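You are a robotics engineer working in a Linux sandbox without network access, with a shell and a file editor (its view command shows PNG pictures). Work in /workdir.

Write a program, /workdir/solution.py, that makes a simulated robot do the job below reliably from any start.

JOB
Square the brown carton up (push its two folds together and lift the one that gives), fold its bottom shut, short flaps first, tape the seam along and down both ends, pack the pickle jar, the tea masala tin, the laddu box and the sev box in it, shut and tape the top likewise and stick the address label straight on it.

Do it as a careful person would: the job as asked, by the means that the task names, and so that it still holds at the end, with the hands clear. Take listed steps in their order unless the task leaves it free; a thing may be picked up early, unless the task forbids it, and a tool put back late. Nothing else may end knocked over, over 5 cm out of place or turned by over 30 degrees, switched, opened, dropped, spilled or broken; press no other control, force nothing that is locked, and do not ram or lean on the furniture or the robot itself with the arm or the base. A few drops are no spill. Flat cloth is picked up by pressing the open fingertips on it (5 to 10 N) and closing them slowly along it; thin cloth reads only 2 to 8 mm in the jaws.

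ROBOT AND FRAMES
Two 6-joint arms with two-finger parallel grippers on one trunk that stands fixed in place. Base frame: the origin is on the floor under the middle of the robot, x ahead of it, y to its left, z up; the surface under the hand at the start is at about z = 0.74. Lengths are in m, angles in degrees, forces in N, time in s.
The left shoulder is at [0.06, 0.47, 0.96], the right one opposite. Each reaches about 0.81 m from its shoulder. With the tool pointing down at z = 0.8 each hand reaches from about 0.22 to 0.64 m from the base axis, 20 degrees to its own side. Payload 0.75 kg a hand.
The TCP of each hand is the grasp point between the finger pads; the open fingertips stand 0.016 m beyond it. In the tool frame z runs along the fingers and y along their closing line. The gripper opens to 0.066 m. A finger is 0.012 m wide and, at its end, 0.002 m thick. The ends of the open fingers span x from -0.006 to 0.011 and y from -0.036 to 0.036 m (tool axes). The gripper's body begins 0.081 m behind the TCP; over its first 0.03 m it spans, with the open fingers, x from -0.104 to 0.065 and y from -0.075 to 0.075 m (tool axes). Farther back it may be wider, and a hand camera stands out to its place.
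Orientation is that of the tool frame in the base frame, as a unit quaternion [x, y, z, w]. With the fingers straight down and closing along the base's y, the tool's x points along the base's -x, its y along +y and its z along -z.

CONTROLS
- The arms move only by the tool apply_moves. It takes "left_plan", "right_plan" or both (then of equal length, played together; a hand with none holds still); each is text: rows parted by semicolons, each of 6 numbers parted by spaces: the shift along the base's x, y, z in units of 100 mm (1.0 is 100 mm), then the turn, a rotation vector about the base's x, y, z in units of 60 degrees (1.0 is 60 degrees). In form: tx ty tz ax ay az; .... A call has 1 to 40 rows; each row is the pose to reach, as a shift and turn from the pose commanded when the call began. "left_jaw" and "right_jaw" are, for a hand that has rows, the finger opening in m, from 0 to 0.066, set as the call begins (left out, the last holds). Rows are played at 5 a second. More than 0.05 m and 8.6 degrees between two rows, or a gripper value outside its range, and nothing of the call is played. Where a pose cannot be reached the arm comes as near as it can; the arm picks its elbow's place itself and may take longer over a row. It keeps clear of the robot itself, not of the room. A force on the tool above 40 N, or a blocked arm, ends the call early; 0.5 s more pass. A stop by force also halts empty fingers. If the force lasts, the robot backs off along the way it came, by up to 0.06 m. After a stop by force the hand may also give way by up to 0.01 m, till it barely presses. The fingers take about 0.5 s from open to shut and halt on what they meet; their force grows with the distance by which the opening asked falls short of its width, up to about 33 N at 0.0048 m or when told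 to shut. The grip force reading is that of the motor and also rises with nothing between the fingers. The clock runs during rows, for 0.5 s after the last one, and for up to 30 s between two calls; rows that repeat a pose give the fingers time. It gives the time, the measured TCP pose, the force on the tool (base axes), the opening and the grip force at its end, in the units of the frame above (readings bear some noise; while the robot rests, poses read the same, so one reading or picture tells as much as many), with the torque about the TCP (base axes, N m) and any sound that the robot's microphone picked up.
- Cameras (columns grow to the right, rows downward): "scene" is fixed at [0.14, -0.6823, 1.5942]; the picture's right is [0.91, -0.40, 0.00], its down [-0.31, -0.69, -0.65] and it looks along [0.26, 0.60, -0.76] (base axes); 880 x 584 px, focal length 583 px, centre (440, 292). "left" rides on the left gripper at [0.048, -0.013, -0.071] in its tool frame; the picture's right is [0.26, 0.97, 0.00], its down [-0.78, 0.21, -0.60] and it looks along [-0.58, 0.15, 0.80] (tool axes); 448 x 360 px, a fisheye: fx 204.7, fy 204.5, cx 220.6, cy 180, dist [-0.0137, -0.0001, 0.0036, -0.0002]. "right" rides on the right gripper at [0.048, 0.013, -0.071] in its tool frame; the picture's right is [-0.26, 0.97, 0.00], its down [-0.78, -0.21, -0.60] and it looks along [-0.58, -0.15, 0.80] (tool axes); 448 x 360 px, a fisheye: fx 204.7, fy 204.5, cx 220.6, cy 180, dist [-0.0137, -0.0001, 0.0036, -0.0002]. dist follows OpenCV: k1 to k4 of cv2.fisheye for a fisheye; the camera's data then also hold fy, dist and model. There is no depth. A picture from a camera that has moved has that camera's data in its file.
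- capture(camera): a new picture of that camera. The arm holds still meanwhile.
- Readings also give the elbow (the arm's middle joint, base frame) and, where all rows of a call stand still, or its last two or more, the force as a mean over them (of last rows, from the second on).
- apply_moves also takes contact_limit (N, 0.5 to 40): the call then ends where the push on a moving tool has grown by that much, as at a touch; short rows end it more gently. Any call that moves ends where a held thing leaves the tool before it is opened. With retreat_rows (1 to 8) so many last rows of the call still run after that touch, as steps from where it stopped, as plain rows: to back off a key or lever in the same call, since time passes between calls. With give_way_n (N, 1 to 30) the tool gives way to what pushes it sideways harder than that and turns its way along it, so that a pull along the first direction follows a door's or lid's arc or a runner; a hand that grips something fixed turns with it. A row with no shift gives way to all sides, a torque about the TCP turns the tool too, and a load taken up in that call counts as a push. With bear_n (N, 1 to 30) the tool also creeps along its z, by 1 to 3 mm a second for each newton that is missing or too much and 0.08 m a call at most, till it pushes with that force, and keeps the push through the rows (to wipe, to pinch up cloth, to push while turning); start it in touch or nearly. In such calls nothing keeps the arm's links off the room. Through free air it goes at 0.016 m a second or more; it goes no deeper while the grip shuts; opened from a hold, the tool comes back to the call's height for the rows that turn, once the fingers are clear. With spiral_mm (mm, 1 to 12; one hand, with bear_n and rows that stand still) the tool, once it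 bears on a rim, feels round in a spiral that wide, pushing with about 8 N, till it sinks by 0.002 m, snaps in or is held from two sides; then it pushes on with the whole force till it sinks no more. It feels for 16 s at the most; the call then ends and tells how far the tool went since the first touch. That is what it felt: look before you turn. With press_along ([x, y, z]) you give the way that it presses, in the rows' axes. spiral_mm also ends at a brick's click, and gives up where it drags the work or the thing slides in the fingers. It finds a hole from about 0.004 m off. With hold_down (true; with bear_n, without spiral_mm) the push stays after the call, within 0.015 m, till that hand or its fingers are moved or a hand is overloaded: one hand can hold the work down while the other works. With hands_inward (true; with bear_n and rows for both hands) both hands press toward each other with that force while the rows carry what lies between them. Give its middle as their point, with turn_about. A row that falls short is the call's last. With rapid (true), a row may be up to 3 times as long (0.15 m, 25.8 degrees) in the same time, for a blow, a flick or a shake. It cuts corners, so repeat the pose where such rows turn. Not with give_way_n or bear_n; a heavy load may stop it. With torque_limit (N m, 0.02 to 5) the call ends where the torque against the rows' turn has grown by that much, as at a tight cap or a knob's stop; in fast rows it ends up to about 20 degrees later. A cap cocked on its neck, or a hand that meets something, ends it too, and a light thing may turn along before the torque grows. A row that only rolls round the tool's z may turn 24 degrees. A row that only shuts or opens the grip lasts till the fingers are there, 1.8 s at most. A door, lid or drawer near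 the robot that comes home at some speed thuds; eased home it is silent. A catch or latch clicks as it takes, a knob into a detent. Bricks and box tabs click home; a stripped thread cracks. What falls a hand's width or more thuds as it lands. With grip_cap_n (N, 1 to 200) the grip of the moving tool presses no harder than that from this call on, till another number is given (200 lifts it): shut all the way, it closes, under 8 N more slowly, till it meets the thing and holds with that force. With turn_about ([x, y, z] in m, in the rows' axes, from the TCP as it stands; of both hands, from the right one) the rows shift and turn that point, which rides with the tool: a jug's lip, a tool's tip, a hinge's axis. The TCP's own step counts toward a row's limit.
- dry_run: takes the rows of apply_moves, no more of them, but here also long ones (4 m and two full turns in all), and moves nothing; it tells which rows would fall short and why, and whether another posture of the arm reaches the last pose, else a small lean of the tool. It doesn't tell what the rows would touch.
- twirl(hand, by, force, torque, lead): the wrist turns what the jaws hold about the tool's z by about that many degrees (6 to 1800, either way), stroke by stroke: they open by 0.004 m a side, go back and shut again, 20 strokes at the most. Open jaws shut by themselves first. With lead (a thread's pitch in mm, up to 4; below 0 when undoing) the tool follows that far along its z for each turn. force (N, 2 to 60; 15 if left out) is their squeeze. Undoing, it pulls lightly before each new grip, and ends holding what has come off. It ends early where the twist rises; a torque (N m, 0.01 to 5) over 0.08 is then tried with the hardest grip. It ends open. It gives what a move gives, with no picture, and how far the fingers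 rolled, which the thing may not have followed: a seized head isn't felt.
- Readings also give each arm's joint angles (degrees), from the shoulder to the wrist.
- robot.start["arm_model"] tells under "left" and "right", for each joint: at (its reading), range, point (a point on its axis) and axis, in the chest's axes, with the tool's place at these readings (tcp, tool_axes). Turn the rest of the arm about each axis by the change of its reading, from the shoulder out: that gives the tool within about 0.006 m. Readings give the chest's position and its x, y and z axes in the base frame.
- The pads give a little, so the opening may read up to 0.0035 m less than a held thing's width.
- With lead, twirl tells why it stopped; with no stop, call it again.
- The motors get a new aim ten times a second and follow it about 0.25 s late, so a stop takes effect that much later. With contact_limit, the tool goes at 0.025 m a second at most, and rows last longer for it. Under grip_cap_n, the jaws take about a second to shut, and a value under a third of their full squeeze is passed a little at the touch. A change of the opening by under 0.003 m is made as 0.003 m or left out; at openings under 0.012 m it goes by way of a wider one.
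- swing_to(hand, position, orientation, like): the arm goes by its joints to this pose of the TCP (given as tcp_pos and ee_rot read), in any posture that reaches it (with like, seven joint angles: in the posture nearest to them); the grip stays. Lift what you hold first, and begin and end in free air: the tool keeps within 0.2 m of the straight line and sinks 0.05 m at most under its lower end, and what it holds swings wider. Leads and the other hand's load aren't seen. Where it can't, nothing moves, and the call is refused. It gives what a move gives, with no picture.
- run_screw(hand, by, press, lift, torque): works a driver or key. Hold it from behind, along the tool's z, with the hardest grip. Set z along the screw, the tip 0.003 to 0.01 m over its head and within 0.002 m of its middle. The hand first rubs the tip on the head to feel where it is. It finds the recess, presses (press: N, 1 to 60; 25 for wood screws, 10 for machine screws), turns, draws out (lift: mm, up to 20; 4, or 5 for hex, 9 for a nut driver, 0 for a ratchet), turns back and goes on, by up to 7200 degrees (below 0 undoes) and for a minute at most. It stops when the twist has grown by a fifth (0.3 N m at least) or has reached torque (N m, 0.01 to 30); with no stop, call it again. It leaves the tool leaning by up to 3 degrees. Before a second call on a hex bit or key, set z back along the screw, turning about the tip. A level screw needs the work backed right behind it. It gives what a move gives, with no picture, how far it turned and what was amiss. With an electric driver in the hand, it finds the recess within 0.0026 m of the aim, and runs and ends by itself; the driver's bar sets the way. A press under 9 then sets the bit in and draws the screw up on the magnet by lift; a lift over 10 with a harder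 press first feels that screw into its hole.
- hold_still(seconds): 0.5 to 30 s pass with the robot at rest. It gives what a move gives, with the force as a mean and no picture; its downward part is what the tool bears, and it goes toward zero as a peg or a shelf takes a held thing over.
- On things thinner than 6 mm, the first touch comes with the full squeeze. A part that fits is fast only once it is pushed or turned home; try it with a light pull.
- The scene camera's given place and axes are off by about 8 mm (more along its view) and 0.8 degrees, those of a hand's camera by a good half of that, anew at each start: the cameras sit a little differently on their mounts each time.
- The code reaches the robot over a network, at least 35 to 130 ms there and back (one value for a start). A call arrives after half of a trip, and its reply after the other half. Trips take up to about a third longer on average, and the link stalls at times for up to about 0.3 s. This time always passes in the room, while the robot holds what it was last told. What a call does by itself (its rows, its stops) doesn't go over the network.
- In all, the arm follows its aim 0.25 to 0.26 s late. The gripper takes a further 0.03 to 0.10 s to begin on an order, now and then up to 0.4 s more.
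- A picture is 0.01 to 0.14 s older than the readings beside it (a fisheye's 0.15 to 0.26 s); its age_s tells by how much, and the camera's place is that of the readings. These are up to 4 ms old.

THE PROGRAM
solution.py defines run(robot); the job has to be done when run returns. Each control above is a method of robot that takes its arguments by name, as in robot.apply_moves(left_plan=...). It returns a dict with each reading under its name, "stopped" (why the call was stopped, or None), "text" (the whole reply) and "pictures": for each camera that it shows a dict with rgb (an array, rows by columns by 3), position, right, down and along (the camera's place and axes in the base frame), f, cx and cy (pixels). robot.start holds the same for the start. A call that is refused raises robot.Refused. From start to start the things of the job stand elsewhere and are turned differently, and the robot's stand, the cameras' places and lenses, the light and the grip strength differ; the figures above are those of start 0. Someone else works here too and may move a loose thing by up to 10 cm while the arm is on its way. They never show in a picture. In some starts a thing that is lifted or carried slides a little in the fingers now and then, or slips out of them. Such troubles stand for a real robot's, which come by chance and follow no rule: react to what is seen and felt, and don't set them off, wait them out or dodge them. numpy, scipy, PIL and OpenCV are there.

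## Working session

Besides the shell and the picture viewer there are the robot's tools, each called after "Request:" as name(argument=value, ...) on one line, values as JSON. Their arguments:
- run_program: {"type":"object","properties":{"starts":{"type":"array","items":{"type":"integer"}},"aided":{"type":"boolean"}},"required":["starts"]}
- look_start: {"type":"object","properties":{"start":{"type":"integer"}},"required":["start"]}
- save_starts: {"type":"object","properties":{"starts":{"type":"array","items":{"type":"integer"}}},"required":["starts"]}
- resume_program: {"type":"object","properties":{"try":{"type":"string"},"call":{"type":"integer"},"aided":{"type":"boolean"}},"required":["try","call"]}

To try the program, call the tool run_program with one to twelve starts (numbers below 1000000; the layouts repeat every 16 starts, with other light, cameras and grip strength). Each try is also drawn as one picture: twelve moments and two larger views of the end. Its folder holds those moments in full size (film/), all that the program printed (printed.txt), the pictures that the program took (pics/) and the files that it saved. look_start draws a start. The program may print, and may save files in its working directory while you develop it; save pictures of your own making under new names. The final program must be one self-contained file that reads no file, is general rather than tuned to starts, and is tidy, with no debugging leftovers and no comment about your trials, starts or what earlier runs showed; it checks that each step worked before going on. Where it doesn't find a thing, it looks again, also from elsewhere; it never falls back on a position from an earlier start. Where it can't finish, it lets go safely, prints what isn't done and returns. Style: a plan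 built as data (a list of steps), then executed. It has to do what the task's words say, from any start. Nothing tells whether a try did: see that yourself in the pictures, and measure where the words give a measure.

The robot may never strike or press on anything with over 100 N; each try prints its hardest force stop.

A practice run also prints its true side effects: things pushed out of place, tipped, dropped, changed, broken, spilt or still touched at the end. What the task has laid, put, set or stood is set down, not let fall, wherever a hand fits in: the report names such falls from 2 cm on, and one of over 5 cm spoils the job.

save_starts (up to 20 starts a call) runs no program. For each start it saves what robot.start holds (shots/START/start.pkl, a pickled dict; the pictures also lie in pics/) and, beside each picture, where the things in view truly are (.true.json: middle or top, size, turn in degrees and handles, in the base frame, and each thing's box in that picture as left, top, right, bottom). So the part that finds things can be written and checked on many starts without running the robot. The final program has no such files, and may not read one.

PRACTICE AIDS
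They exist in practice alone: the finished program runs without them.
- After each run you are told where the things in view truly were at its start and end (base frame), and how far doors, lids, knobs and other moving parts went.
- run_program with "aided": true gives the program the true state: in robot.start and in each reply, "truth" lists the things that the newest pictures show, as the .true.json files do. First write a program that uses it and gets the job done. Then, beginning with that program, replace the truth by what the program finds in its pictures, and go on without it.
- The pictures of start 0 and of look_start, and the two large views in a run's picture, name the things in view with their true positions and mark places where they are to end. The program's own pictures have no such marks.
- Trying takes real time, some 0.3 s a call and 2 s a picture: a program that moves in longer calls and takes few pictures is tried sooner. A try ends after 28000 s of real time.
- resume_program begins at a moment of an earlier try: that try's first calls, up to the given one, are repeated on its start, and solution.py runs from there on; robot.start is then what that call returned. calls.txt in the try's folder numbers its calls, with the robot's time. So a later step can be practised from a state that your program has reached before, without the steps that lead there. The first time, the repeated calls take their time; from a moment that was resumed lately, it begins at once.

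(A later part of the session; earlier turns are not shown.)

Request:
run_program(starts=[0], aided=true)

```text
start 0: the program ran to its end; ended at 14 s after 7 calls; force stops 0; side effects: none; picture: runs/002_start0/film.png
truly, at the start (base frame, m): pickle jar middle [0.554, 0.392, 0.78], turned -71.0 degrees; brown carton inside top [0.425, -0.029, 0.813], turned -79.0 degrees; tea masala tin middle [0.573, 0.298, 0.779], turned -85.0 degrees; laddu box middle [0.453, 0.372, 0.764], turned -76.0 degrees; sev box middle [0.472, 0.278, 0.766], turned -76.0 degrees; address label middle [0.427, -0.499, 0.815], turned -95.0 degrees; brown carton left bottom flap middle [0.381, -0.002, 0.748], turned to 0.0 degrees (shut 90.0, open 0.0); brown carton front bottom flap middle [0.384, -0.037, 0.742], turned to 0.0 degrees (shut 90.0, open 0.0); brown carton back bottom flap middle [0.411, -0.174, 0.751], turned to 0.0 degrees (shut 90.0, open 0.0); brown carton left wall middle [0.46, 0.013, 0.748], turned to 2.0 degrees (shut 90.0, open 0.0); brown carton right bottom flap middle [0.421, -0.208, 0.744], turned to -0.0 degrees (shut 90.0, open 0.0); brown carton back wall middle [0.493, -0.158, 0.751], turned to 178.0 degrees (shut 90.0, open 0.0); yellow tray middle [0.51, 0.334, 0.746], turned -79.0 degrees; brown carton left top flap middle [0.538, 0.029, 0.748], turned to 0.0 degrees (shut 90.0, open 0.0); brown carton front top flap middle [0.549, -0.005, 0.742], turned to 0.0 degrees (shut 90.0, open 0.0); brown carton back top flap middle [0.575, -0.142, 0.751], turned to 0.0 degrees (shut 90.0, open 0.0)
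truly, at the end (base frame, m): pickle jar middle [0.554, 0.392, 0.78], turned -71.0 degrees; brown carton inside top [0.425, -0.029, 0.813], turned -79.0 degrees; tea masala tin middle [0.573, 0.298, 0.779], turned -85.0 degrees; laddu box middle [0.453, 0.372, 0.764], turned -76.0 degrees; sev box middle [0.472, 0.278, 0.766], turned -76.0 degrees; address label middle [0.427, -0.499, 0.815], turned -95.0 degrees; red tape gun middle [0.488, -0.327, 0.769], turned 1.0 degrees; label feeder middle [0.453, -0.501, 0.777], turned -95.0 degrees; brown carton right bottom flap middle [0.421, -0.208, 0.744], turned to -0.0 degrees (shut 90.0, open 0.0); brown carton back bottom flap middle [0.411, -0.174, 0.751], turned to 0.0 degrees (shut 90.0, open 0.0); brown carton back wall middle [0.493, -0.158, 0.751], turned to 178.0 degrees (shut 90.0, open 0.0); brown carton back top flap middle [0.575, -0.142, 0.751], turned to 0.0 degrees (shut 90.0, open 0.0); brown carton left bottom flap middle [0.381, -0.002, 0.748], turned to 0.0 degrees (shut 90.0, open 0.0); yellow tray middle [0.51, 0.334, 0.746], turned -79.0 degrees; brown carton left wall middle [0.46, 0.013, 0.748], turned to 2.0 degrees (shut 90.0, open 0.0); brown carton left top flap middle [0.538, 0.029, 0.748], turned to 0.0 degrees (shut 90.0, open 0.0)
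truly, parts that move: brown carton left bottom flap turns from 90 (shut) to 0 (open) degrees: 0 at the start, 0 to 0 on the way, 0 at the end; brown carton front bottom flap turns from 90 (shut) to 0 (open) degrees: 0 at the start, 0 to 0 on the way, 0 at the end; brown carton back bottom flap turns from 90 (shut) to 0 (open) degrees: 0 at the start, 0 to 0 on the way, 0 at the end; brown carton left wall turns from 90 (shut) to 0 (open) degrees: 2 at the start, 2 to 2 on the way, 2 at the end; brown carton right bottom flap turns from 90 (shut) to 0 (open) degrees: -0 at the start, -0 to -0 on the way, -0 at the end; brown carton back wall turns from 90 (shut) to 0 (open) degrees: 178 at the start, 178 to 178 on the way, 178 at the end; brown carton left top flap turns from 90 (shut) to 0 (open) degrees: 0 at the start, 0 to 0 on the way, 0 at the end; brown carton front top flap turns from 90 (shut) to 0 (open) degrees: 0 at the start, 0 to 0 on the way, 0 at the end
0], 'pivot': [0.513, -0.261, 0.749], 'now': 178.0, 'shut_open': [90.0, 0.0]}
{'name': 'brown carton back top flap', 'centre': [0.575, -0.142, 0.751], 'handles': [[0.602, -0.137, 0.751]], 'moves': 'turns', 'axis': [-0.19, 0.98, 0.0], 'pivot': [0.54, -0.149, 0.751], 'now': 0.0, 'shut_open': [90.0, 0.0]}
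{'name': 'brown carton left bottom flap', 'centre': [0.381, -0.002, 0.748], 'handles': [[0.359, -0.029, 0.749]], 'moves': 'turns', 'axis': [0.19, -0.98, 0.03], 'pivot': [0.416, 0.005, 0.748], 'now': 0.0, 'shut_open': [90.0, 0.0]}
{'name': 'yellow tray', 'centre': [0.51, 0.334, 0.746], 'size': [0.2, 0.22, 0.012], 'yaw': -79.0, 'tilt': 0, 'foot_top_z': [0.74, 0.752]}
{'name': 'brown carton left wall', 'centre': [0.46, 0.013, 0.748], 'moves': 'turns', 'axis': [-0.98, -0.19, 0.0], 'pivot': [0.473, -0.055, 0.749], 'now': 2.0, 'shut_open': [90.0, 0.0]}
{'name': 'brown carton left top flap', 'centre': [0.538, 0.029, 0.748], 'handles': [[0.565, 0.034, 0.748]], 'moves': 'turns', 'axis': [-0.19, 0.98, -0.03], 'pivot': [0.503, 0.022, 0.748], 'now': 0.0, 'shut_open': [90.0, 0.0]}
0.250873327255249 right hand would fall short: row 1, 2 (row 1: the arm is stretched; short by 0.164 m and 0.0 degrees; no clear posture reaches the last pose from here) ['stopped', 'text', 'right hand would fall short', 'truth', 'pictures']
7.111284255981445 time_s: 13.0
left_tcp_pos: [0.3711, 0.1938, 0.9928]
left_ee_rot: [0.0, 1.0, 0.003, -0.005]
left_ft_force: [0.0, 0.2, -0.6]
left_mean force: [-0.15, -0.02, -0.18]
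left_torque: [-0.01, -0.05, 0.02]
left_width: 0.0659
left_grip_force: 0.0
left_joint angles: [41.5, 12.3, 0.0, 86.9, 0.2, 81.5, 41.5]
left_elbow: [0.1509, 0.389, 1.2401]
right_tcp_pos: [0.4824, -0.3402, 0.9486]
right_ee_rot: [0.0, 1.0, 0.001, -0.008]
right_ft_force: [-0.1, -0.3, 0.1]
right_mean force: [0.45, 0.27, 0.36]
right_torque: [-0.03, 0.06, -0.01]
right_width: 0.0659
right_grip_force: 0.0
right_joint angles: [16.9, 19.2, 0.0, 85.4, 0.4, 76.4, 16.8]
right_elbow: [0.2078, -0.425, 1.2242]
chest position: [0.0002, -0.0001, 0.9599]
chest axes: [[1.0, 0.0, 0.0], [0.0, 1.0, 0.0], [0.0, 0.0, 1.0]] ['stopped', 'text', 'time_s', 'left_tcp_pos', 'left_ee_rot', 'left_ft_force', 'left_mean force', 'left_torque', 'left_width', 'left_grip_force', 'left_joint angles', 'left_elbow', 'right_tcp_pos', 'right_ee_rot', 'right_ft_force', 'right_mean force', 'right_torque', 'right_width', 'right_grip_force', 'right_joint angles', 'right_elbow', 'chest position', 'chest axes', 'truth', 'pictures']
```

```bash
cd /workdir; ls -R runs | head -50; cat runs/002_start0/calls.txt; head -c 2500 runs/002_start0/printed.txt; grep -a "tape gun\|feeder" runs/002_start0/printed.txt
```

```text
runs:
002_start0

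runs/002_start0:
calls.txt
film
film.png
pics
printed.txt
solution.py

runs/002_start0/film:
00_0s.png
01_0s.png
02_13s.png
03_13s.png
04_13s.png
05_13s.png
06_14s.png
07_14s.png
08_14s.png
09_14s.png
10_14s.png
11_14s.png

runs/002_start0/pics:
000_left.json
000_left.png
000_right.json
000_right.png
000_scene.json
000_scene.png
002_right.json
002_right.png
007_right.json
007_right.png
008_scene.json
008_scene.png
1 2.2 s apply_moves
2 2.3 s capture
3 2.4 s dry_run
4 13.0 s hold_still
5 14.0 s apply_moves
6 14.1 s capture
7 14.2 s capture
/workdir/runs/002_start0 ['.link', 'solution.py', 'printed.txt', 'pics']
['stopped', 'text', 'time_s', 'left_tcp_pos', 'left_ee_rot', 'left_ft_force', 'left_torque', 'left_width', 'left_grip_force', 'left_joint angles', 'left_elbow', 'right_tcp_pos', 'right_ee_rot', 'right_ft_force', 'right_torque', 'right_width', 'right_grip_force', 'right_joint angles', 'right_elbow', 'chest position', 'chest axes', 'truth', 'pictures', 'arm_model']
['Refused', 'start']
2.2951772212982178 time_s: 2.2
left_tcp_pos: [0.371, 0.1936, 0.9928]
left_ee_rot: [0.0, 1.0, 0.003, -0.004]
left_ft_force: [-1.2, 0.4, -1.5]
left_torque: [-0.01, -0.08, -0.01]
left_width: 0.0659
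left_grip_force: 0.0
left_joint angles: [41.6, 12.3, 0.0, 86.9, 0.1, 81.5, 41.5]
left_elbow: [0.1509, 0.389, 1.2401]
right_tcp_pos: [0.4822, -0.3393, 0.9493]
right_ee_rot: [-0.001, 1.0, 0.0, -0.009]
right_ft_force: [0.9, 0.6, 0.9]
right_torque: [-0.04, 0.16, 0.01]
right_width: 0.0659
right_grip_force: 0.1
right_joint angles: [17.1, 19.2, 0.0, 85.3, 0.3, 76.5, 16.9]
right_elbow: [0.2078, -0.425, 1.2242]
right joints allow a turn about the tool's z of: [150.0, -190.0]
chest position: [0.0002, -0.0001, 0.9599]
chest axes: [[1.0, 0.0, 0.0], [0.0, 1.0, 0.0], [0.0, 0.0, 1.0]] ['stopped', 'text', 'time_s', 'left_tcp_pos', 'left_ee_rot', 'left_ft_force', 'left_torque', 'left_width', 'left_grip_force', 'left_joint angles', 'left_elbow', 'right_tcp_pos', 'right_ee_rot', 'right_ft_force', 'right_torque', 'right_width', 'right_grip_force', 'right_joint angles', 'right_elbow', "right joints allow a turn about the tool's z of", 'chest position', 'chest axes', 'truth', 'pictures'] []
1.3084423542022705 taken ['stopped', 'text', 'taken', 'truth', 'pictures']
{'name': 'pickle jar', 'centre': [0.554, 0.392, 0.78], 'size': [0.052, 0.052, 0.072], 'yaw': -71.0, 'tilt': 0, 'foot_top_z': [0.744, 0.816]}
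{'name': 'brown carton inside', 'top': [0.425, -0.029, 0.813], 'size': [0.198, 0.128], 'yaw': -79.0}
{'name': 'tea masala tin', 'centre': [0.573, 0.298, 0.779], 'size': [0.056, 0.056, 0.07], 'yaw': -85.0, 'tilt': 0, 'foot_top_z': [0.744, 0.814]}
{'name': 'laddu box', 'centre': [0.453, 0.372, 0.764], 'size': [0.05, 0.085, 0.04], 'yaw': -76.0, 'tilt': 0, 'foot_top_z': [0.744, 0.784]}
{'name': 'sev box', 'centre': [0.472, 0.278, 0.766], 'size': [0.045, 0.08, 0.045], 'yaw': -76.0, 'tilt': 0, 'foot_top_z': [0.744, 0.789]}
{'name': 'address label', 'centre': [0.427, -0.499, 0.815], 'size': [0.076, 0.114, 0.0], 'yaw': -95.0, 'tilt': 0, 'foot_to{'name': 'red tape gun', 'centre': [0.488, -0.327, 0.769], 'size': [0.307, 0.125, 0.058], 'yaw': 1.0, 'tilt': 0, 'foot_top_z': [0.74, 0.798], 'handles': [[0.395, -0.345, 0.769]]}
{'name': 'label feeder', 'centre': [0.453, -0.501, 0.777], 'size': [0.12, 0.118, 0.075], 'yaw': -95.0, 'tilt': 0, 'foot_top_z': [0.74, 0.815]}
```

```bash
cd /workdir; python3 -c "
from PIL import Image
W=Image.new('RGB',(1792,720))
W.paste(Image.open('runs/002_start0/pics/002_right.png').resize((896,720),Image.LANCZOS),(0,0))
W.paste(Image.open('runs/002_start0/pics/007_right.png').resize((896,720),Image.LANCZOS),(896,0))
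W.save('tmp/a.png')
print(Image.open('runs/002_start0/film/11_14s.png').size, Image.open('runs/002_start0/film.png').size)
"
```

```text
(640, 400) (1280, 1000)
```

View /workdir/tmp/a.png

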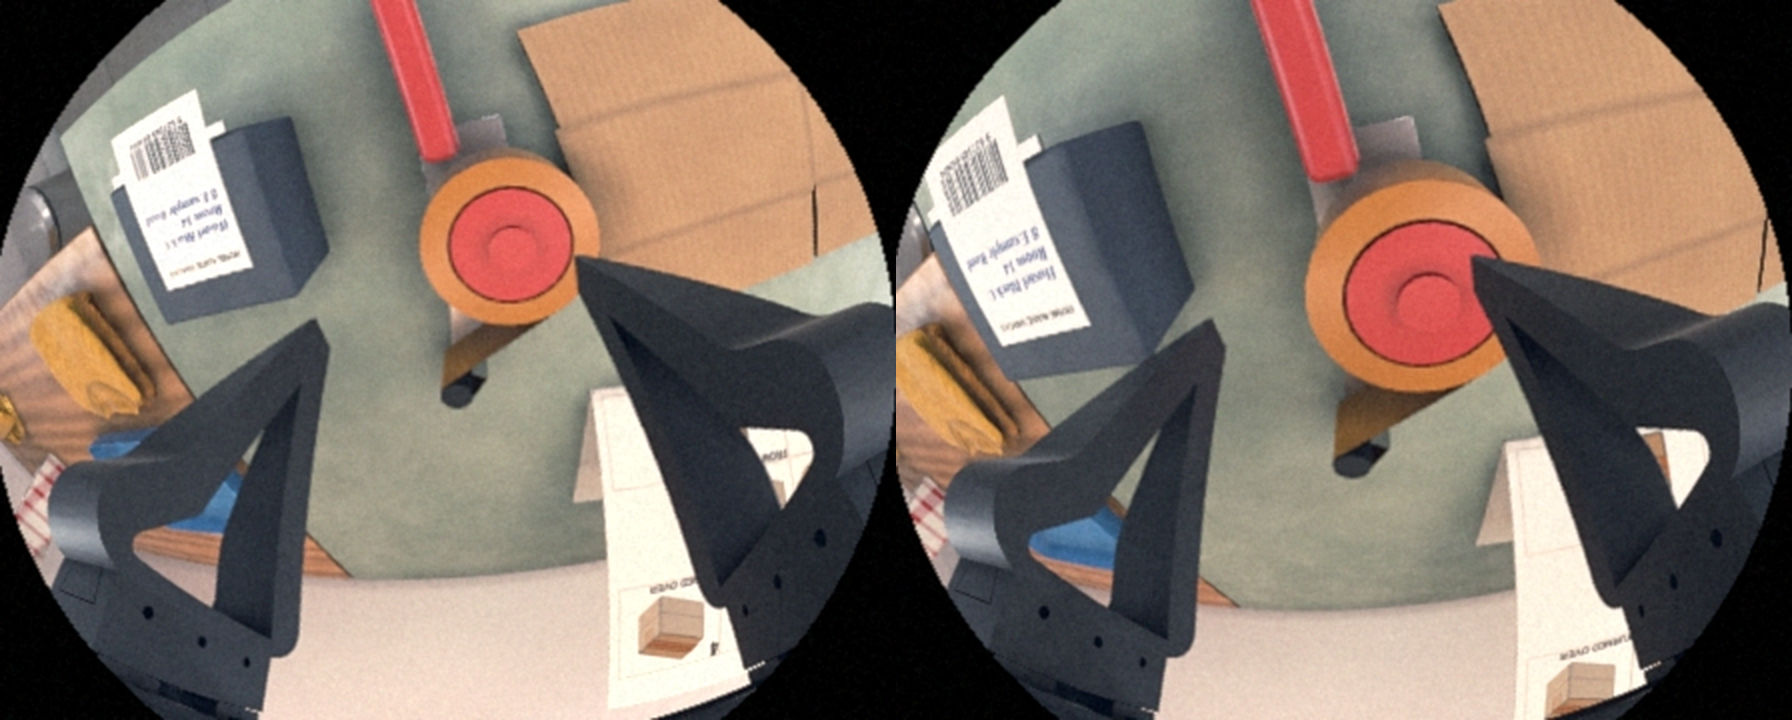

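View /workdir/runs/002_start0/film.png

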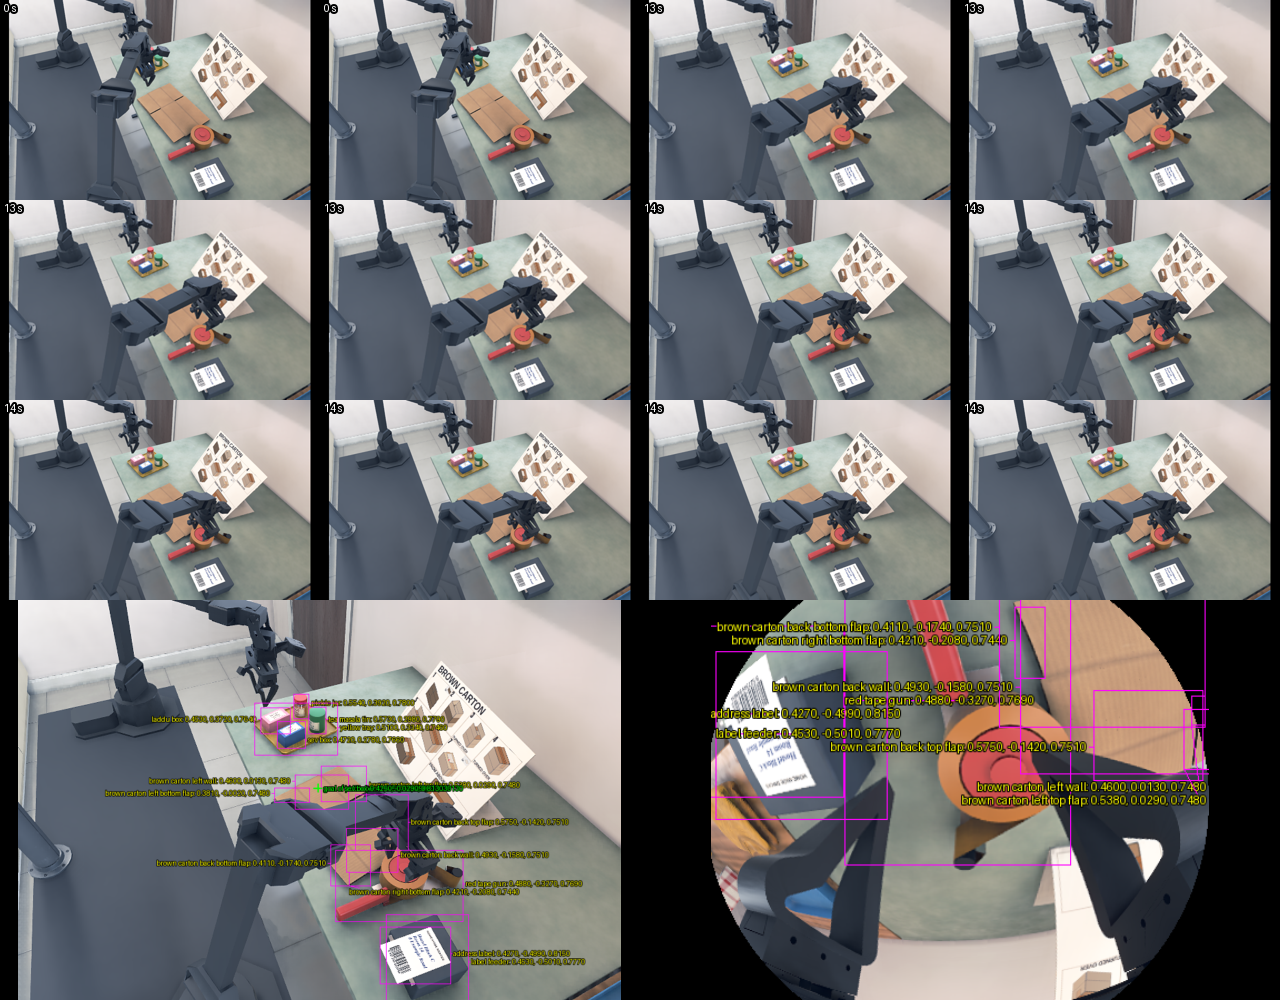

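```bash
mkdir -p /workdir/src /workdir/dev; cd /workdir; cat > src/a_base.py <<'E'
"""Squares up a flat carton, tapes its bottom, packs it, tapes its top and labels it."""
import cv2
import numpy as np
from scipy import ndimage
from scipy.optimize import least_squares
from scipy.spatial.transform import Rotation

TABLE = 0.74
X, Y, Z = np.eye(3)
HANDS = ("left", "right")


class Failure(Exception):
    """A step did not work and could not be put right."""


# ---------------------------------------------------------------- geometry

def vec(*values):
    return np.array(values, float)


def unit(v):
    return np.asarray(v, float) / np.linalg.norm(v)


def turn(axis, degrees):
    return Rotation.from_rotvec(unit(axis) * np.radians(degrees)).as_matrix()


def rotvec(matrix):
    return Rotation.from_matrix(matrix).as_rotvec()


def wrap(degrees, period=360.0):
    return (degrees + period / 2) % period - period / 2


def heading(v):
    return np.degrees(np.arctan2(v[1], v[0]))


class Pose:
    """A rigid frame: origin p and axes R (columns)."""

    def __init__(self, p=(0, 0, 0), R=None):
        self.p = np.array(p, float)
        self.R = np.eye(3) if R is None else np.array(R, float)

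    def __matmul__(self, other):
        if isinstance(other, Pose):
            return Pose(self.p + self.R @ other.p, self.R @ other.R)
        return np.asarray(other, float) @ self.R.T + self.p

    def inv(self):
        return Pose(-self.R.T @ self.p, self.R.T)

    def shifted(self, by):
        return Pose(self.p + by, self.R)

    def ahead(self, distance):
        return Pose(self.p + distance * self.R[:, 2], self.R)

    def turned(self, axis, degrees, about=None):
        about = self.p if about is None else about
        R = turn(axis, degrees)
        return Pose(about + R @ (self.p - about), R @ self.R)

    def nudged(self, six):
        return Pose(self.p + six[:3], Rotation.from_rotvec(six[3:6]).as_matrix() @ self.R)

    def to(self, other):
        return np.r_[other.p - self.p, rotvec(other.R @ self.R.T)]

    def gap(self, other):
        six = self.to(other)
        return np.linalg.norm(six[:3]), np.degrees(np.linalg.norm(six[3:]))


def flat_pose(x, y, yaw, z=TABLE):
    return Pose((x, y, z), turn(Z, yaw))


def tool(point, along, closing):
    """The tool frame at a point, its fingers along one direction and closing along another."""
    z = unit(along)
    y = unit(closing - np.dot(closing, z) * z)
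    return Pose(point, np.column_stack([np.cross(y, z), y, z]))


# ---------------------------------------------------------------- cameras

class View:
    """A picture with its lens and the pose of its camera."""

    def __init__(self, picture):
        self.rgb = np.asarray(picture["rgb"])
        axes = np.column_stack([picture["right"], picture["down"], picture["along"]])
        self.pose = Pose(picture["position"], Rotation.from_matrix(axes).as_matrix())
        self.focal = vec(picture["f"], picture.get("fy", picture["f"]))
        self.centre = vec(picture["cx"], picture["cy"]) - 0.5
        self.dist = np.asarray(picture["dist"]) if picture.get("model") == "fisheye" else None

    def _bend(self, angle):
        return angle * (1 + sum(k * angle ** (2 * i + 2) for i, k in enumerate(self.dist)))

    def project(self, points, pose=None):
        q = (pose or self.pose).inv() @ points
        if self.dist is None:
            return q[..., :2] / np.maximum(q[..., 2:], 1e-3) * self.focal + self.centre
        r = np.maximum(np.linalg.norm(q[..., :2], axis=-1, keepdims=True), 1e-9)
        angle = np.minimum(np.arctan2(r, q[..., 2:]), 1.7)
        return q[..., :2] / r * self._bend(angle) * self.focal + self.centre

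    def rays(self, pixels):
        m = (np.asarray(pixels, float) - self.centre) / self.focal
        if self.dist is None:
            d = np.concatenate([m, np.ones_like(m[..., :1])], -1)
        else:
            r = np.maximum(np.linalg.norm(m, axis=-1, keepdims=True), 1e-9)
            angle = r.copy()
            for _ in range(5):
                angle += r - self._bend(angle)
            d = np.concatenate([m / r * np.sin(angle), np.cos(angle)], -1)
        return (d / np.linalg.norm(d, axis=-1, keepdims=True)) @ self.pose.R.T

    def on_level(self, pixels, z):
        d = self.rays(pixels)
        return self.pose.p + d * (z - self.pose.p[2]) / np.minimum(d[..., 2:], -1e-3)
E
cat > dev/util.py <<'E'
import sys,json,pickle,glob,os
sys.path.insert(0,'/workdir/src')
import numpy as np, cv2
from PIL import Image
np.set_printoptions(precision=4,suppress=True,linewidth=200)
def load_src(files=None):
    g={}
    for f in sorted(glob.glob('/workdir/src/[a-z]_*.py')):
        if files and os.path.basename(f)[0] not in files: continue
        exec(compile(open(f).read(),f,'exec'),g)
    g.pop('__builtins__',None); g.pop('__doc__',None)
    return g
def loadpic(path):
    d=json.load(open(path[:-4]+'.json')); d['rgb']=np.array(Image.open(path).convert('RGB')); return d
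def truth(start):
    T={}
    for c in ['scene','left','right']:
        for t in json.load(open(f'/workdir/shots/{start}/pics/000_{c}.true.json'))['things']: T[t['name']]=t
    return T
def sheet(ims,cols,path,scale=1.0):
    ims=[np.array(Image.open(i).convert('RGB')) if isinstance(i,str) else i for i in ims]
    ims=[cv2.resize(i,None,fx=scale,fy=scale,interpolation=cv2.INTER_CUBIC if scale>1 else cv2.INTER_AREA) if scale!=1 else i for i in ims]
    h=max(i.shape[0] for i in ims); w=max(i.shape[1] for i in ims)
    rows=(len(ims)+cols-1)//cols
    W=np.zeros((rows*h,cols*w,3),np.uint8)
    for k,i in enumerate(ims):
        if i.ndim==2: i=np.dstack([i]*3)
        W[k//cols*h:k//cols*h+i.shape[0],k%cols*w:k%cols*w+i.shape[1]]=i
    Image.fromarray(W).save(path)
def draw(view,segs,s=2,col=(0,255,0),im=None,pose=None):
    if im is None: im=cv2.resize(view.rgb,None,fx=s,fy=s,interpolation=cv2.INTER_CUBIC)
    for a,b in segs:
        P=np.linspace(a,b,12); q=(view.project(P,pose)+0.5)*s-0.5
        cv2.polylines(im,[np.round(np.clip(q,-1e4,1e4)*16).astype(np.int32)],False,col,1,cv2.LINE_AA,4)
    return im
E
cat > tmp/t.py <<'E'
import sys; sys.path.insert(0,'/workdir/dev')
from util import *
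globals().update(load_src())
def cframe(T):
    a=np.array(T['brown carton left wall']['centre']); t=T['brown carton inside']
    yaw=t['yaw']; b=np.array(T['brown carton back wall']['centre'])
    yaw=heading(b-a); u=turn(Z,yaw)@X
    c=(a+0.035*u+b-0.14*u)/2
    return flat_pose(c[0],c[1],yaw)
def segs(C):
    S=[]
    def poly(pts):
        for a,b in zip(pts,pts[1:]+pts[:1]): S.append((C@vec(*a),C@vec(*b)))
    poly([(-.105,-.1145,.007),(.033,-.1145,.012),(.033,.1145,.012),(-.105,.1145,.007)])
    poly([(.037,-.118,.012),(.245,-.118,.012),(.245,.118,.012),(.037,.118,.012)])
    return S
ims=[]
for s in [0,1,4,8]:
    C=cframe(truth(s))
    for c in ['left','right']:
        v=View(loadpic(f'shots/{s}/pics/000_{c}.png'))
        ims.append(draw(v,segs(C),s=1))
sheet(ims,4,'tmp/a.png')
E
python3 tmp/t.py
```

```text
(no output)
```

View /workdir/tmp/a.png

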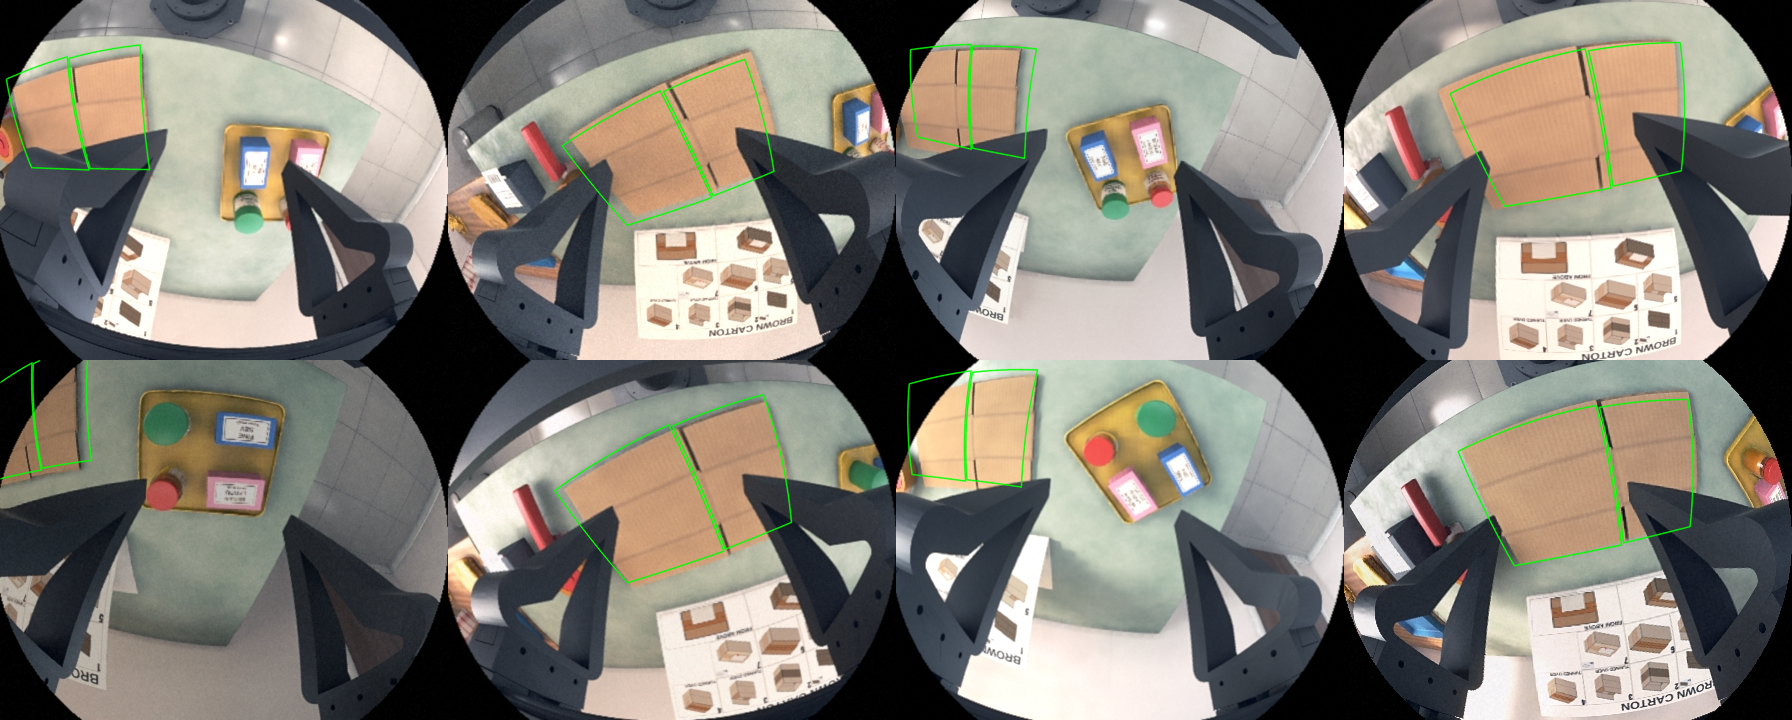

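Request:
save_starts(starts=[16,17,18,19,20,21,22,23,24,25,26,27,28,29,30,31])

```text
shots/16: start.pkl, pics/000_scene.true.json, pics/000_right.true.json, pics/000_left.true.json
shots/17: start.pkl, pics/000_scene.true.json, pics/000_right.true.json, pics/000_left.true.json
shots/18: start.pkl, pics/000_scene.true.json, pics/000_right.true.json, pics/000_left.true.json
shots/19: start.pkl, pics/000_scene.true.json, pics/000_right.true.json, pics/000_left.true.json
shots/20: start.pkl, pics/000_scene.true.json, pics/000_right.true.json, pics/000_left.true.json
shots/21: start.pkl, pics/000_scene.true.json, pics/000_right.true.json, pics/000_left.true.json
shots/22: start.pkl, pics/000_scene.true.json, pics/000_right.true.json, pics/000_left.true.json
shots/23: start.pkl, pics/000_scene.true.json, pics/000_right.true.json, pics/000_left.true.json
shots/24: start.pkl, pics/000_scene.true.json, pics/000_right.true.json, pics/000_left.true.json
shots/25: start.pkl, pics/000_scene.true.json, pics/000_right.true.json, pics/000_left.true.json
shots/26: start.pkl, pics/000_scene.true.json, pics/000_right.true.json, pics/000_left.true.json
shots/27: start.pkl, pics/000_scene.true.json, pics/000_right.true.json, pics/000_left.true.json
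shots/28: start.pkl, pics/000_scene.true.json, pics/000_right.true.json, pics/000_left.true.json
shots/29: start.pkl, pics/000_scene.true.json, pics/000_right.true.json, pics/000_left.true.json
shots/30: start.pkl, pics/000_scene.true.json, pics/000_right.true.json, pics/000_left.true.json
shots/31: start.pkl, pics/000_scene.true.json, pics/000_right.true.json, pics/000_left.true.json
```

```bash
cd /workdir; cat > tmp/t.py <<'E'
import sys; sys.path.insert(0,'/workdir/dev')
from util import *
sheet([f'shots/{s}/pics/000_right.png' for s in range(32)],8,'tmp/a.png',0.55)
globals().update(load_src())
for s in range(0,32):
    d=pickle.load(open(f'shots/{s}/start.pkl','rb'))
    o=''
    for h in HANDS:
        T=Pose(d[h+'_tcp_pos'],Rotation.from_quat(d[h+'_ee_rot']).as_matrix())
        v=View(d['pictures'][h]); M=T.inv()@v.pose
        o+=f" {M.p.round(3)} {M.R[:,2].round(2)} f{v.focal[0]}"
    if s<8 or s==16: print(s,o)
for s in [0,16,1,17]:
    T=truth(s); print(s,T['brown carton inside'],T['sev box']['centre'])
E
python3 tmp/t.py
```

```text
0  [ 0.047 -0.012 -0.072] [-0.58  0.15  0.8 ] f204.7 [ 0.047  0.012 -0.071] [-0.58 -0.15  0.8 ] f204.7
1  [ 0.048 -0.013 -0.072] [-0.58  0.15  0.8 ] f204.7 [ 0.048  0.012 -0.071] [-0.58 -0.15  0.8 ] f204.7
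2  [ 0.048 -0.012 -0.072] [-0.58  0.15  0.8 ] f204.7 [ 0.048  0.013 -0.071] [-0.58 -0.15  0.8 ] f204.7
3  [ 0.048 -0.013 -0.072] [-0.58  0.15  0.8 ] f204.7 [ 0.048  0.012 -0.071] [-0.58 -0.15  0.8 ] f204.7
4  [ 0.047 -0.013 -0.072] [-0.58  0.15  0.8 ] f204.7 [ 0.05   0.013 -0.07 ] [-0.58 -0.15  0.8 ] f204.7
5  [ 0.048 -0.013 -0.072] [-0.57  0.16  0.8 ] f204.7 [ 0.049  0.012 -0.071] [-0.58 -0.15  0.8 ] f204.7
6  [ 0.048 -0.013 -0.072] [-0.58  0.15  0.8 ] f204.7 [ 0.049  0.012 -0.071] [-0.58 -0.15  0.8 ] f204.7
7  [ 0.048 -0.013 -0.072] [-0.58  0.15  0.8 ] f204.7 [ 0.048  0.012 -0.071] [-0.57 -0.15  0.8 ] f204.7
16  [ 0.048 -0.012 -0.072] [-0.58  0.15  0.8 ] f204.7 [ 0.048  0.012 -0.072] [-0.57 -0.15  0.8 ] f204.7
0 {'name': 'brown carton inside', 'top': [0.425, -0.029, 0.813], 'size': [0.198, 0.128], 'yaw': -79.0} [0.472, 0.278, 0.766]
16 {'name': 'brown carton inside', 'top': [0.425, -0.029, 0.813], 'size': [0.198, 0.128], 'yaw': -79.0} [0.472, 0.278, 0.766]
1 {'name': 'brown carton inside', 'top': [0.384, 0.051, 0.813], 'size': [0.198, 0.128], 'yaw': -91.0} [0.486, 0.33, 0.766]
17 {'name': 'brown carton inside', 'top': [0.384, 0.051, 0.813], 'size': [0.198, 0.128], 'yaw': -91.0} [0.486, 0.33, 0.766]
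```

View /workdir/tmp/a.png

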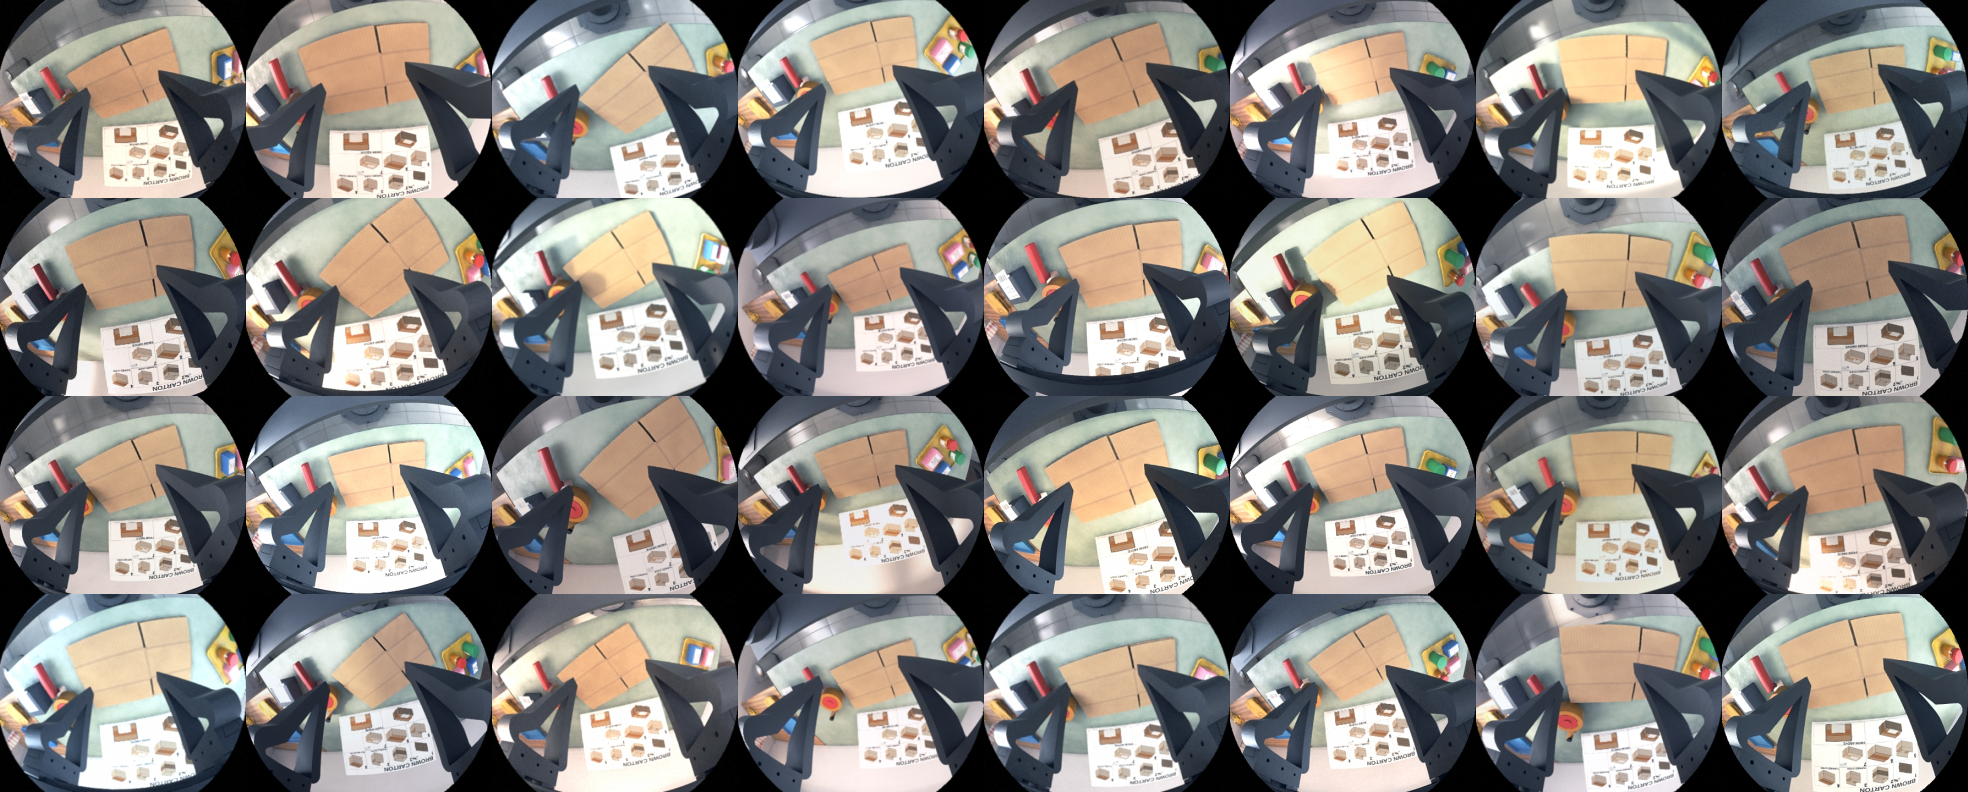

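```bash
cd /workdir; cat > src/b_arm.py <<'E'


# ---------------------------------------------------------------- arms

UPPER_ARM, FOREARM, HAND_LENGTH = vec(0.06, 0, 0.3), 0.3, 0.2
JOINT_RANGE = np.array([[-175, 175], [-104, 70], [2, 178], [-175, 175], [-105, 126], [-175, 175]], float)
TOOL_AXES = np.column_stack([-Z, Y, X])
SIDE = {"left": 1.0, "right": -1.0}


def shoulder(hand):
    return vec(0.06, 0.47 * SIDE[hand], 0.96)


def chain(hand, q):
    """The points and axes of the six joints, and the tool's pose, at joint angles q."""
    s = -SIDE[hand]
    R = turn(Z, s * q[0])
    axes = [s * Z, R[:, 1], R[:, 1]]
    R = R @ turn(Y, q[1])
    elbow = shoulder(hand) + R @ UPPER_ARM
    R = R @ turn(Y, q[2] - 90)
    wrist = elbow + FOREARM * R[:, 0]
    axes.append(s * R[:, 0])
    R = R @ turn(X, s * q[3])
    axes.append(R[:, 1])
    R = R @ turn(Y, q[4]) @ turn(X, s * q[5])
    axes.append(s * R[:, 0])
    points = np.array([shoulder(hand)] * 2 + [elbow] + [wrist] * 3)
    return points, np.array(axes), Pose(wrist + HAND_LENGTH * R[:, 0], R @ TOOL_AXES)


def joints_for(hand, pose, near=None):
    """Joint angles for a tool pose, in the posture nearest to the given one, and the reach to spare."""
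    s = -SIDE[hand]
    d = pose.p - HAND_LENGTH * pose.R[:, 2] - shoulder(hand)
    upper = np.linalg.norm(UPPER_ARM)
    spare = upper + FOREARM - np.linalg.norm(d)
    span = min(np.linalg.norm(d), upper + FOREARM - 1e-6)
    lean = np.degrees(np.arctan2(UPPER_ARM[0], UPPER_ARM[2]))
    rise = np.degrees(np.arctan2(d[2], np.hypot(d[0], d[1])))
    at_shoulder = np.degrees(np.arccos((upper ** 2 + span ** 2 - FOREARM ** 2) / (2 * upper * span)))
    at_elbow = np.degrees(np.arccos((upper ** 2 + FOREARM ** 2 - span ** 2) / (2 * upper * FOREARM)))
    arm = [s * heading(d), 90 - rise - at_shoulder - lean, 180 - at_elbow + lean]
    W = (turn(Z, heading(d)) @ turn(Y, arm[1] + arm[2] - 90)).T @ pose.R @ TOOL_AXES.T
    roll, twist = np.degrees(np.arctan2(W[1, 0], -W[2, 0])), np.degrees(np.arctan2(W[0, 1], W[0, 2]))
    bend = np.degrees(np.arccos(np.clip(W[0, 0], -1, 1)))
    options = [vec(*arm, s * roll, bend, s * twist), vec(*arm, s * wrap(roll + 180), -bend, s * wrap(twist + 180))]
    if near is None:
        return options[0], spare
    for q in options:
        q[3::2] = near[3::2] + wrap(q[3::2] - near[3::2])
    return min(options, key=lambda q: np.abs(q - near).sum()), spare
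E
cat > tmp/t.py <<'E'
import sys; sys.path.insert(0,'/workdir/dev')
from util import *
globals().update(load_src())
for s in range(0,8):
    d=pickle.load(open(f'shots/{s}/start.pkl','rb'))
    for h in HANDS:
        T=Pose(d[h+'_tcp_pos'],Rotation.from_quat(d[h+'_ee_rot']).as_matrix())
        q=np.delete(d[h+'_joint angles'],2)
        F=chain(h,q)[2]
        m=d['arm_model'][h]
        qq=np.delete(m['at'],2)
        print(s,h,(F.inv()@T).p, np.degrees(rotvec((F.inv()@T).R)).round(2),(joints_for(h,T)[0]-q).round(2), chain(h,qq)[2].p-m['tcp']-vec(0,0,.96))
E
python3 tmp/t.py
```

```text
0 left [ 0.0004  0.0005 -0.0004] [-0.13 -0.06 -0.09] [ 0.05 -0.1   0.07 -0.14  0.09  0.15] [ 0.0002 -0.0003 -0.0004]
0 right [ 0.0002  0.0001 -0.0009] [-0.1  -0.14 -0.01] [ 0.05 -0.15  0.08 -0.06 -0.1   0.03] [ 0.0001  0.0003 -0.0005]
1 left [ 0.      0.0002 -0.0002] [-0.   -0.04 -0.1 ] [-0.02 -0.05  0.01 -0.02  0.01  0.08] [ 0.0003 -0.0002 -0.0003]
1 right [-0.     -0.0004 -0.0009] [-0.01 -0.12  0.11] [ 0.   -0.18  0.15 -0.09 -0.05  0.11] [ 0.0001  0.0003 -0.0005]
2 left [ 0.0008 -0.     -0.0002] [ 0.07  0.1  -0.1 ] [-0.03 -0.09  0.06  0.08  0.11  0.07] [ 0.0003 -0.0001 -0.0002]
2 right [ 0.0003 -0.0003 -0.0008] [ 0.    0.05 -0.03] [-0.   -0.11  0.05  0.04  0.09 -0.02] [ 0.0001  0.0002 -0.0006]
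3 left [ 0.0003  0.0002 -0.0003] [-0.1  -0.15 -0.09] [ 0.1  -0.1   0.06 -0.17 -0.01  0.2 ] [ 0.0003 -0.0003 -0.0003]
3 right [-0.0003 -0.0004 -0.0005] [-0.06 -0.07  0.  ] [-0.05 -0.1   0.05 -0.02 -0.04 -0.05] [ 0.0002  0.0003 -0.0004]
4 left [ 0.0005  0.0001 -0.0005] [-0.05 -0.04 -0.  ] [ 0.02 -0.13  0.05 -0.05  0.05  0.03] [ 0.0004  0.     -0.0002]
4 right [-0.0002 -0.0004 -0.0005] [-0.01 -0.04  0.09] [-0.03 -0.12  0.13 -0.03 -0.04  0.06] [-0.      0.0003 -0.0005]
5 left [ 0.0004  0.0003 -0.0004] [ 0.06 -0.13  0.01] [ 0.02 -0.2   0.17 -0.04 -0.12  0.02] [ 0.0003 -0.0003 -0.0002]
5 right [-0.0001 -0.0004 -0.0008] [-0.11  0.04  0.08] [-0.06 -0.11  0.02  0.08  0.01  0.04] [ 0.0001  0.0004 -0.0004]
6 left [ 0.0003  0.0005 -0.0004] [-0.06 -0.12 -0.11] [ 0.02 -0.14  0.11 -0.11 -0.03  0.15] [ 0.0003 -0.0002 -0.0003]
6 right [ 0.0001 -0.0001 -0.0006] [ 0.06 -0.04 -0.01] [ 0.04  0.02 -0.15 -0.07  0.15  0.01] [ 0.0001  0.0003 -0.0005]
7 left [0.0008 0.0003 0.0001] [-0.05 -0.06 -0.08] [ 0.04 -0.18  0.22 -0.07 -0.08  0.14] [ 0.0003 -0.0001 -0.0002]
7 right [ 0.0002 -0.0004 -0.0004] [-0.04 -0.11 -0.01] [ 0.03 -0.18  0.21 -0.07 -0.11  0.01] [ 0.0001  0.0004 -0.0004]
```

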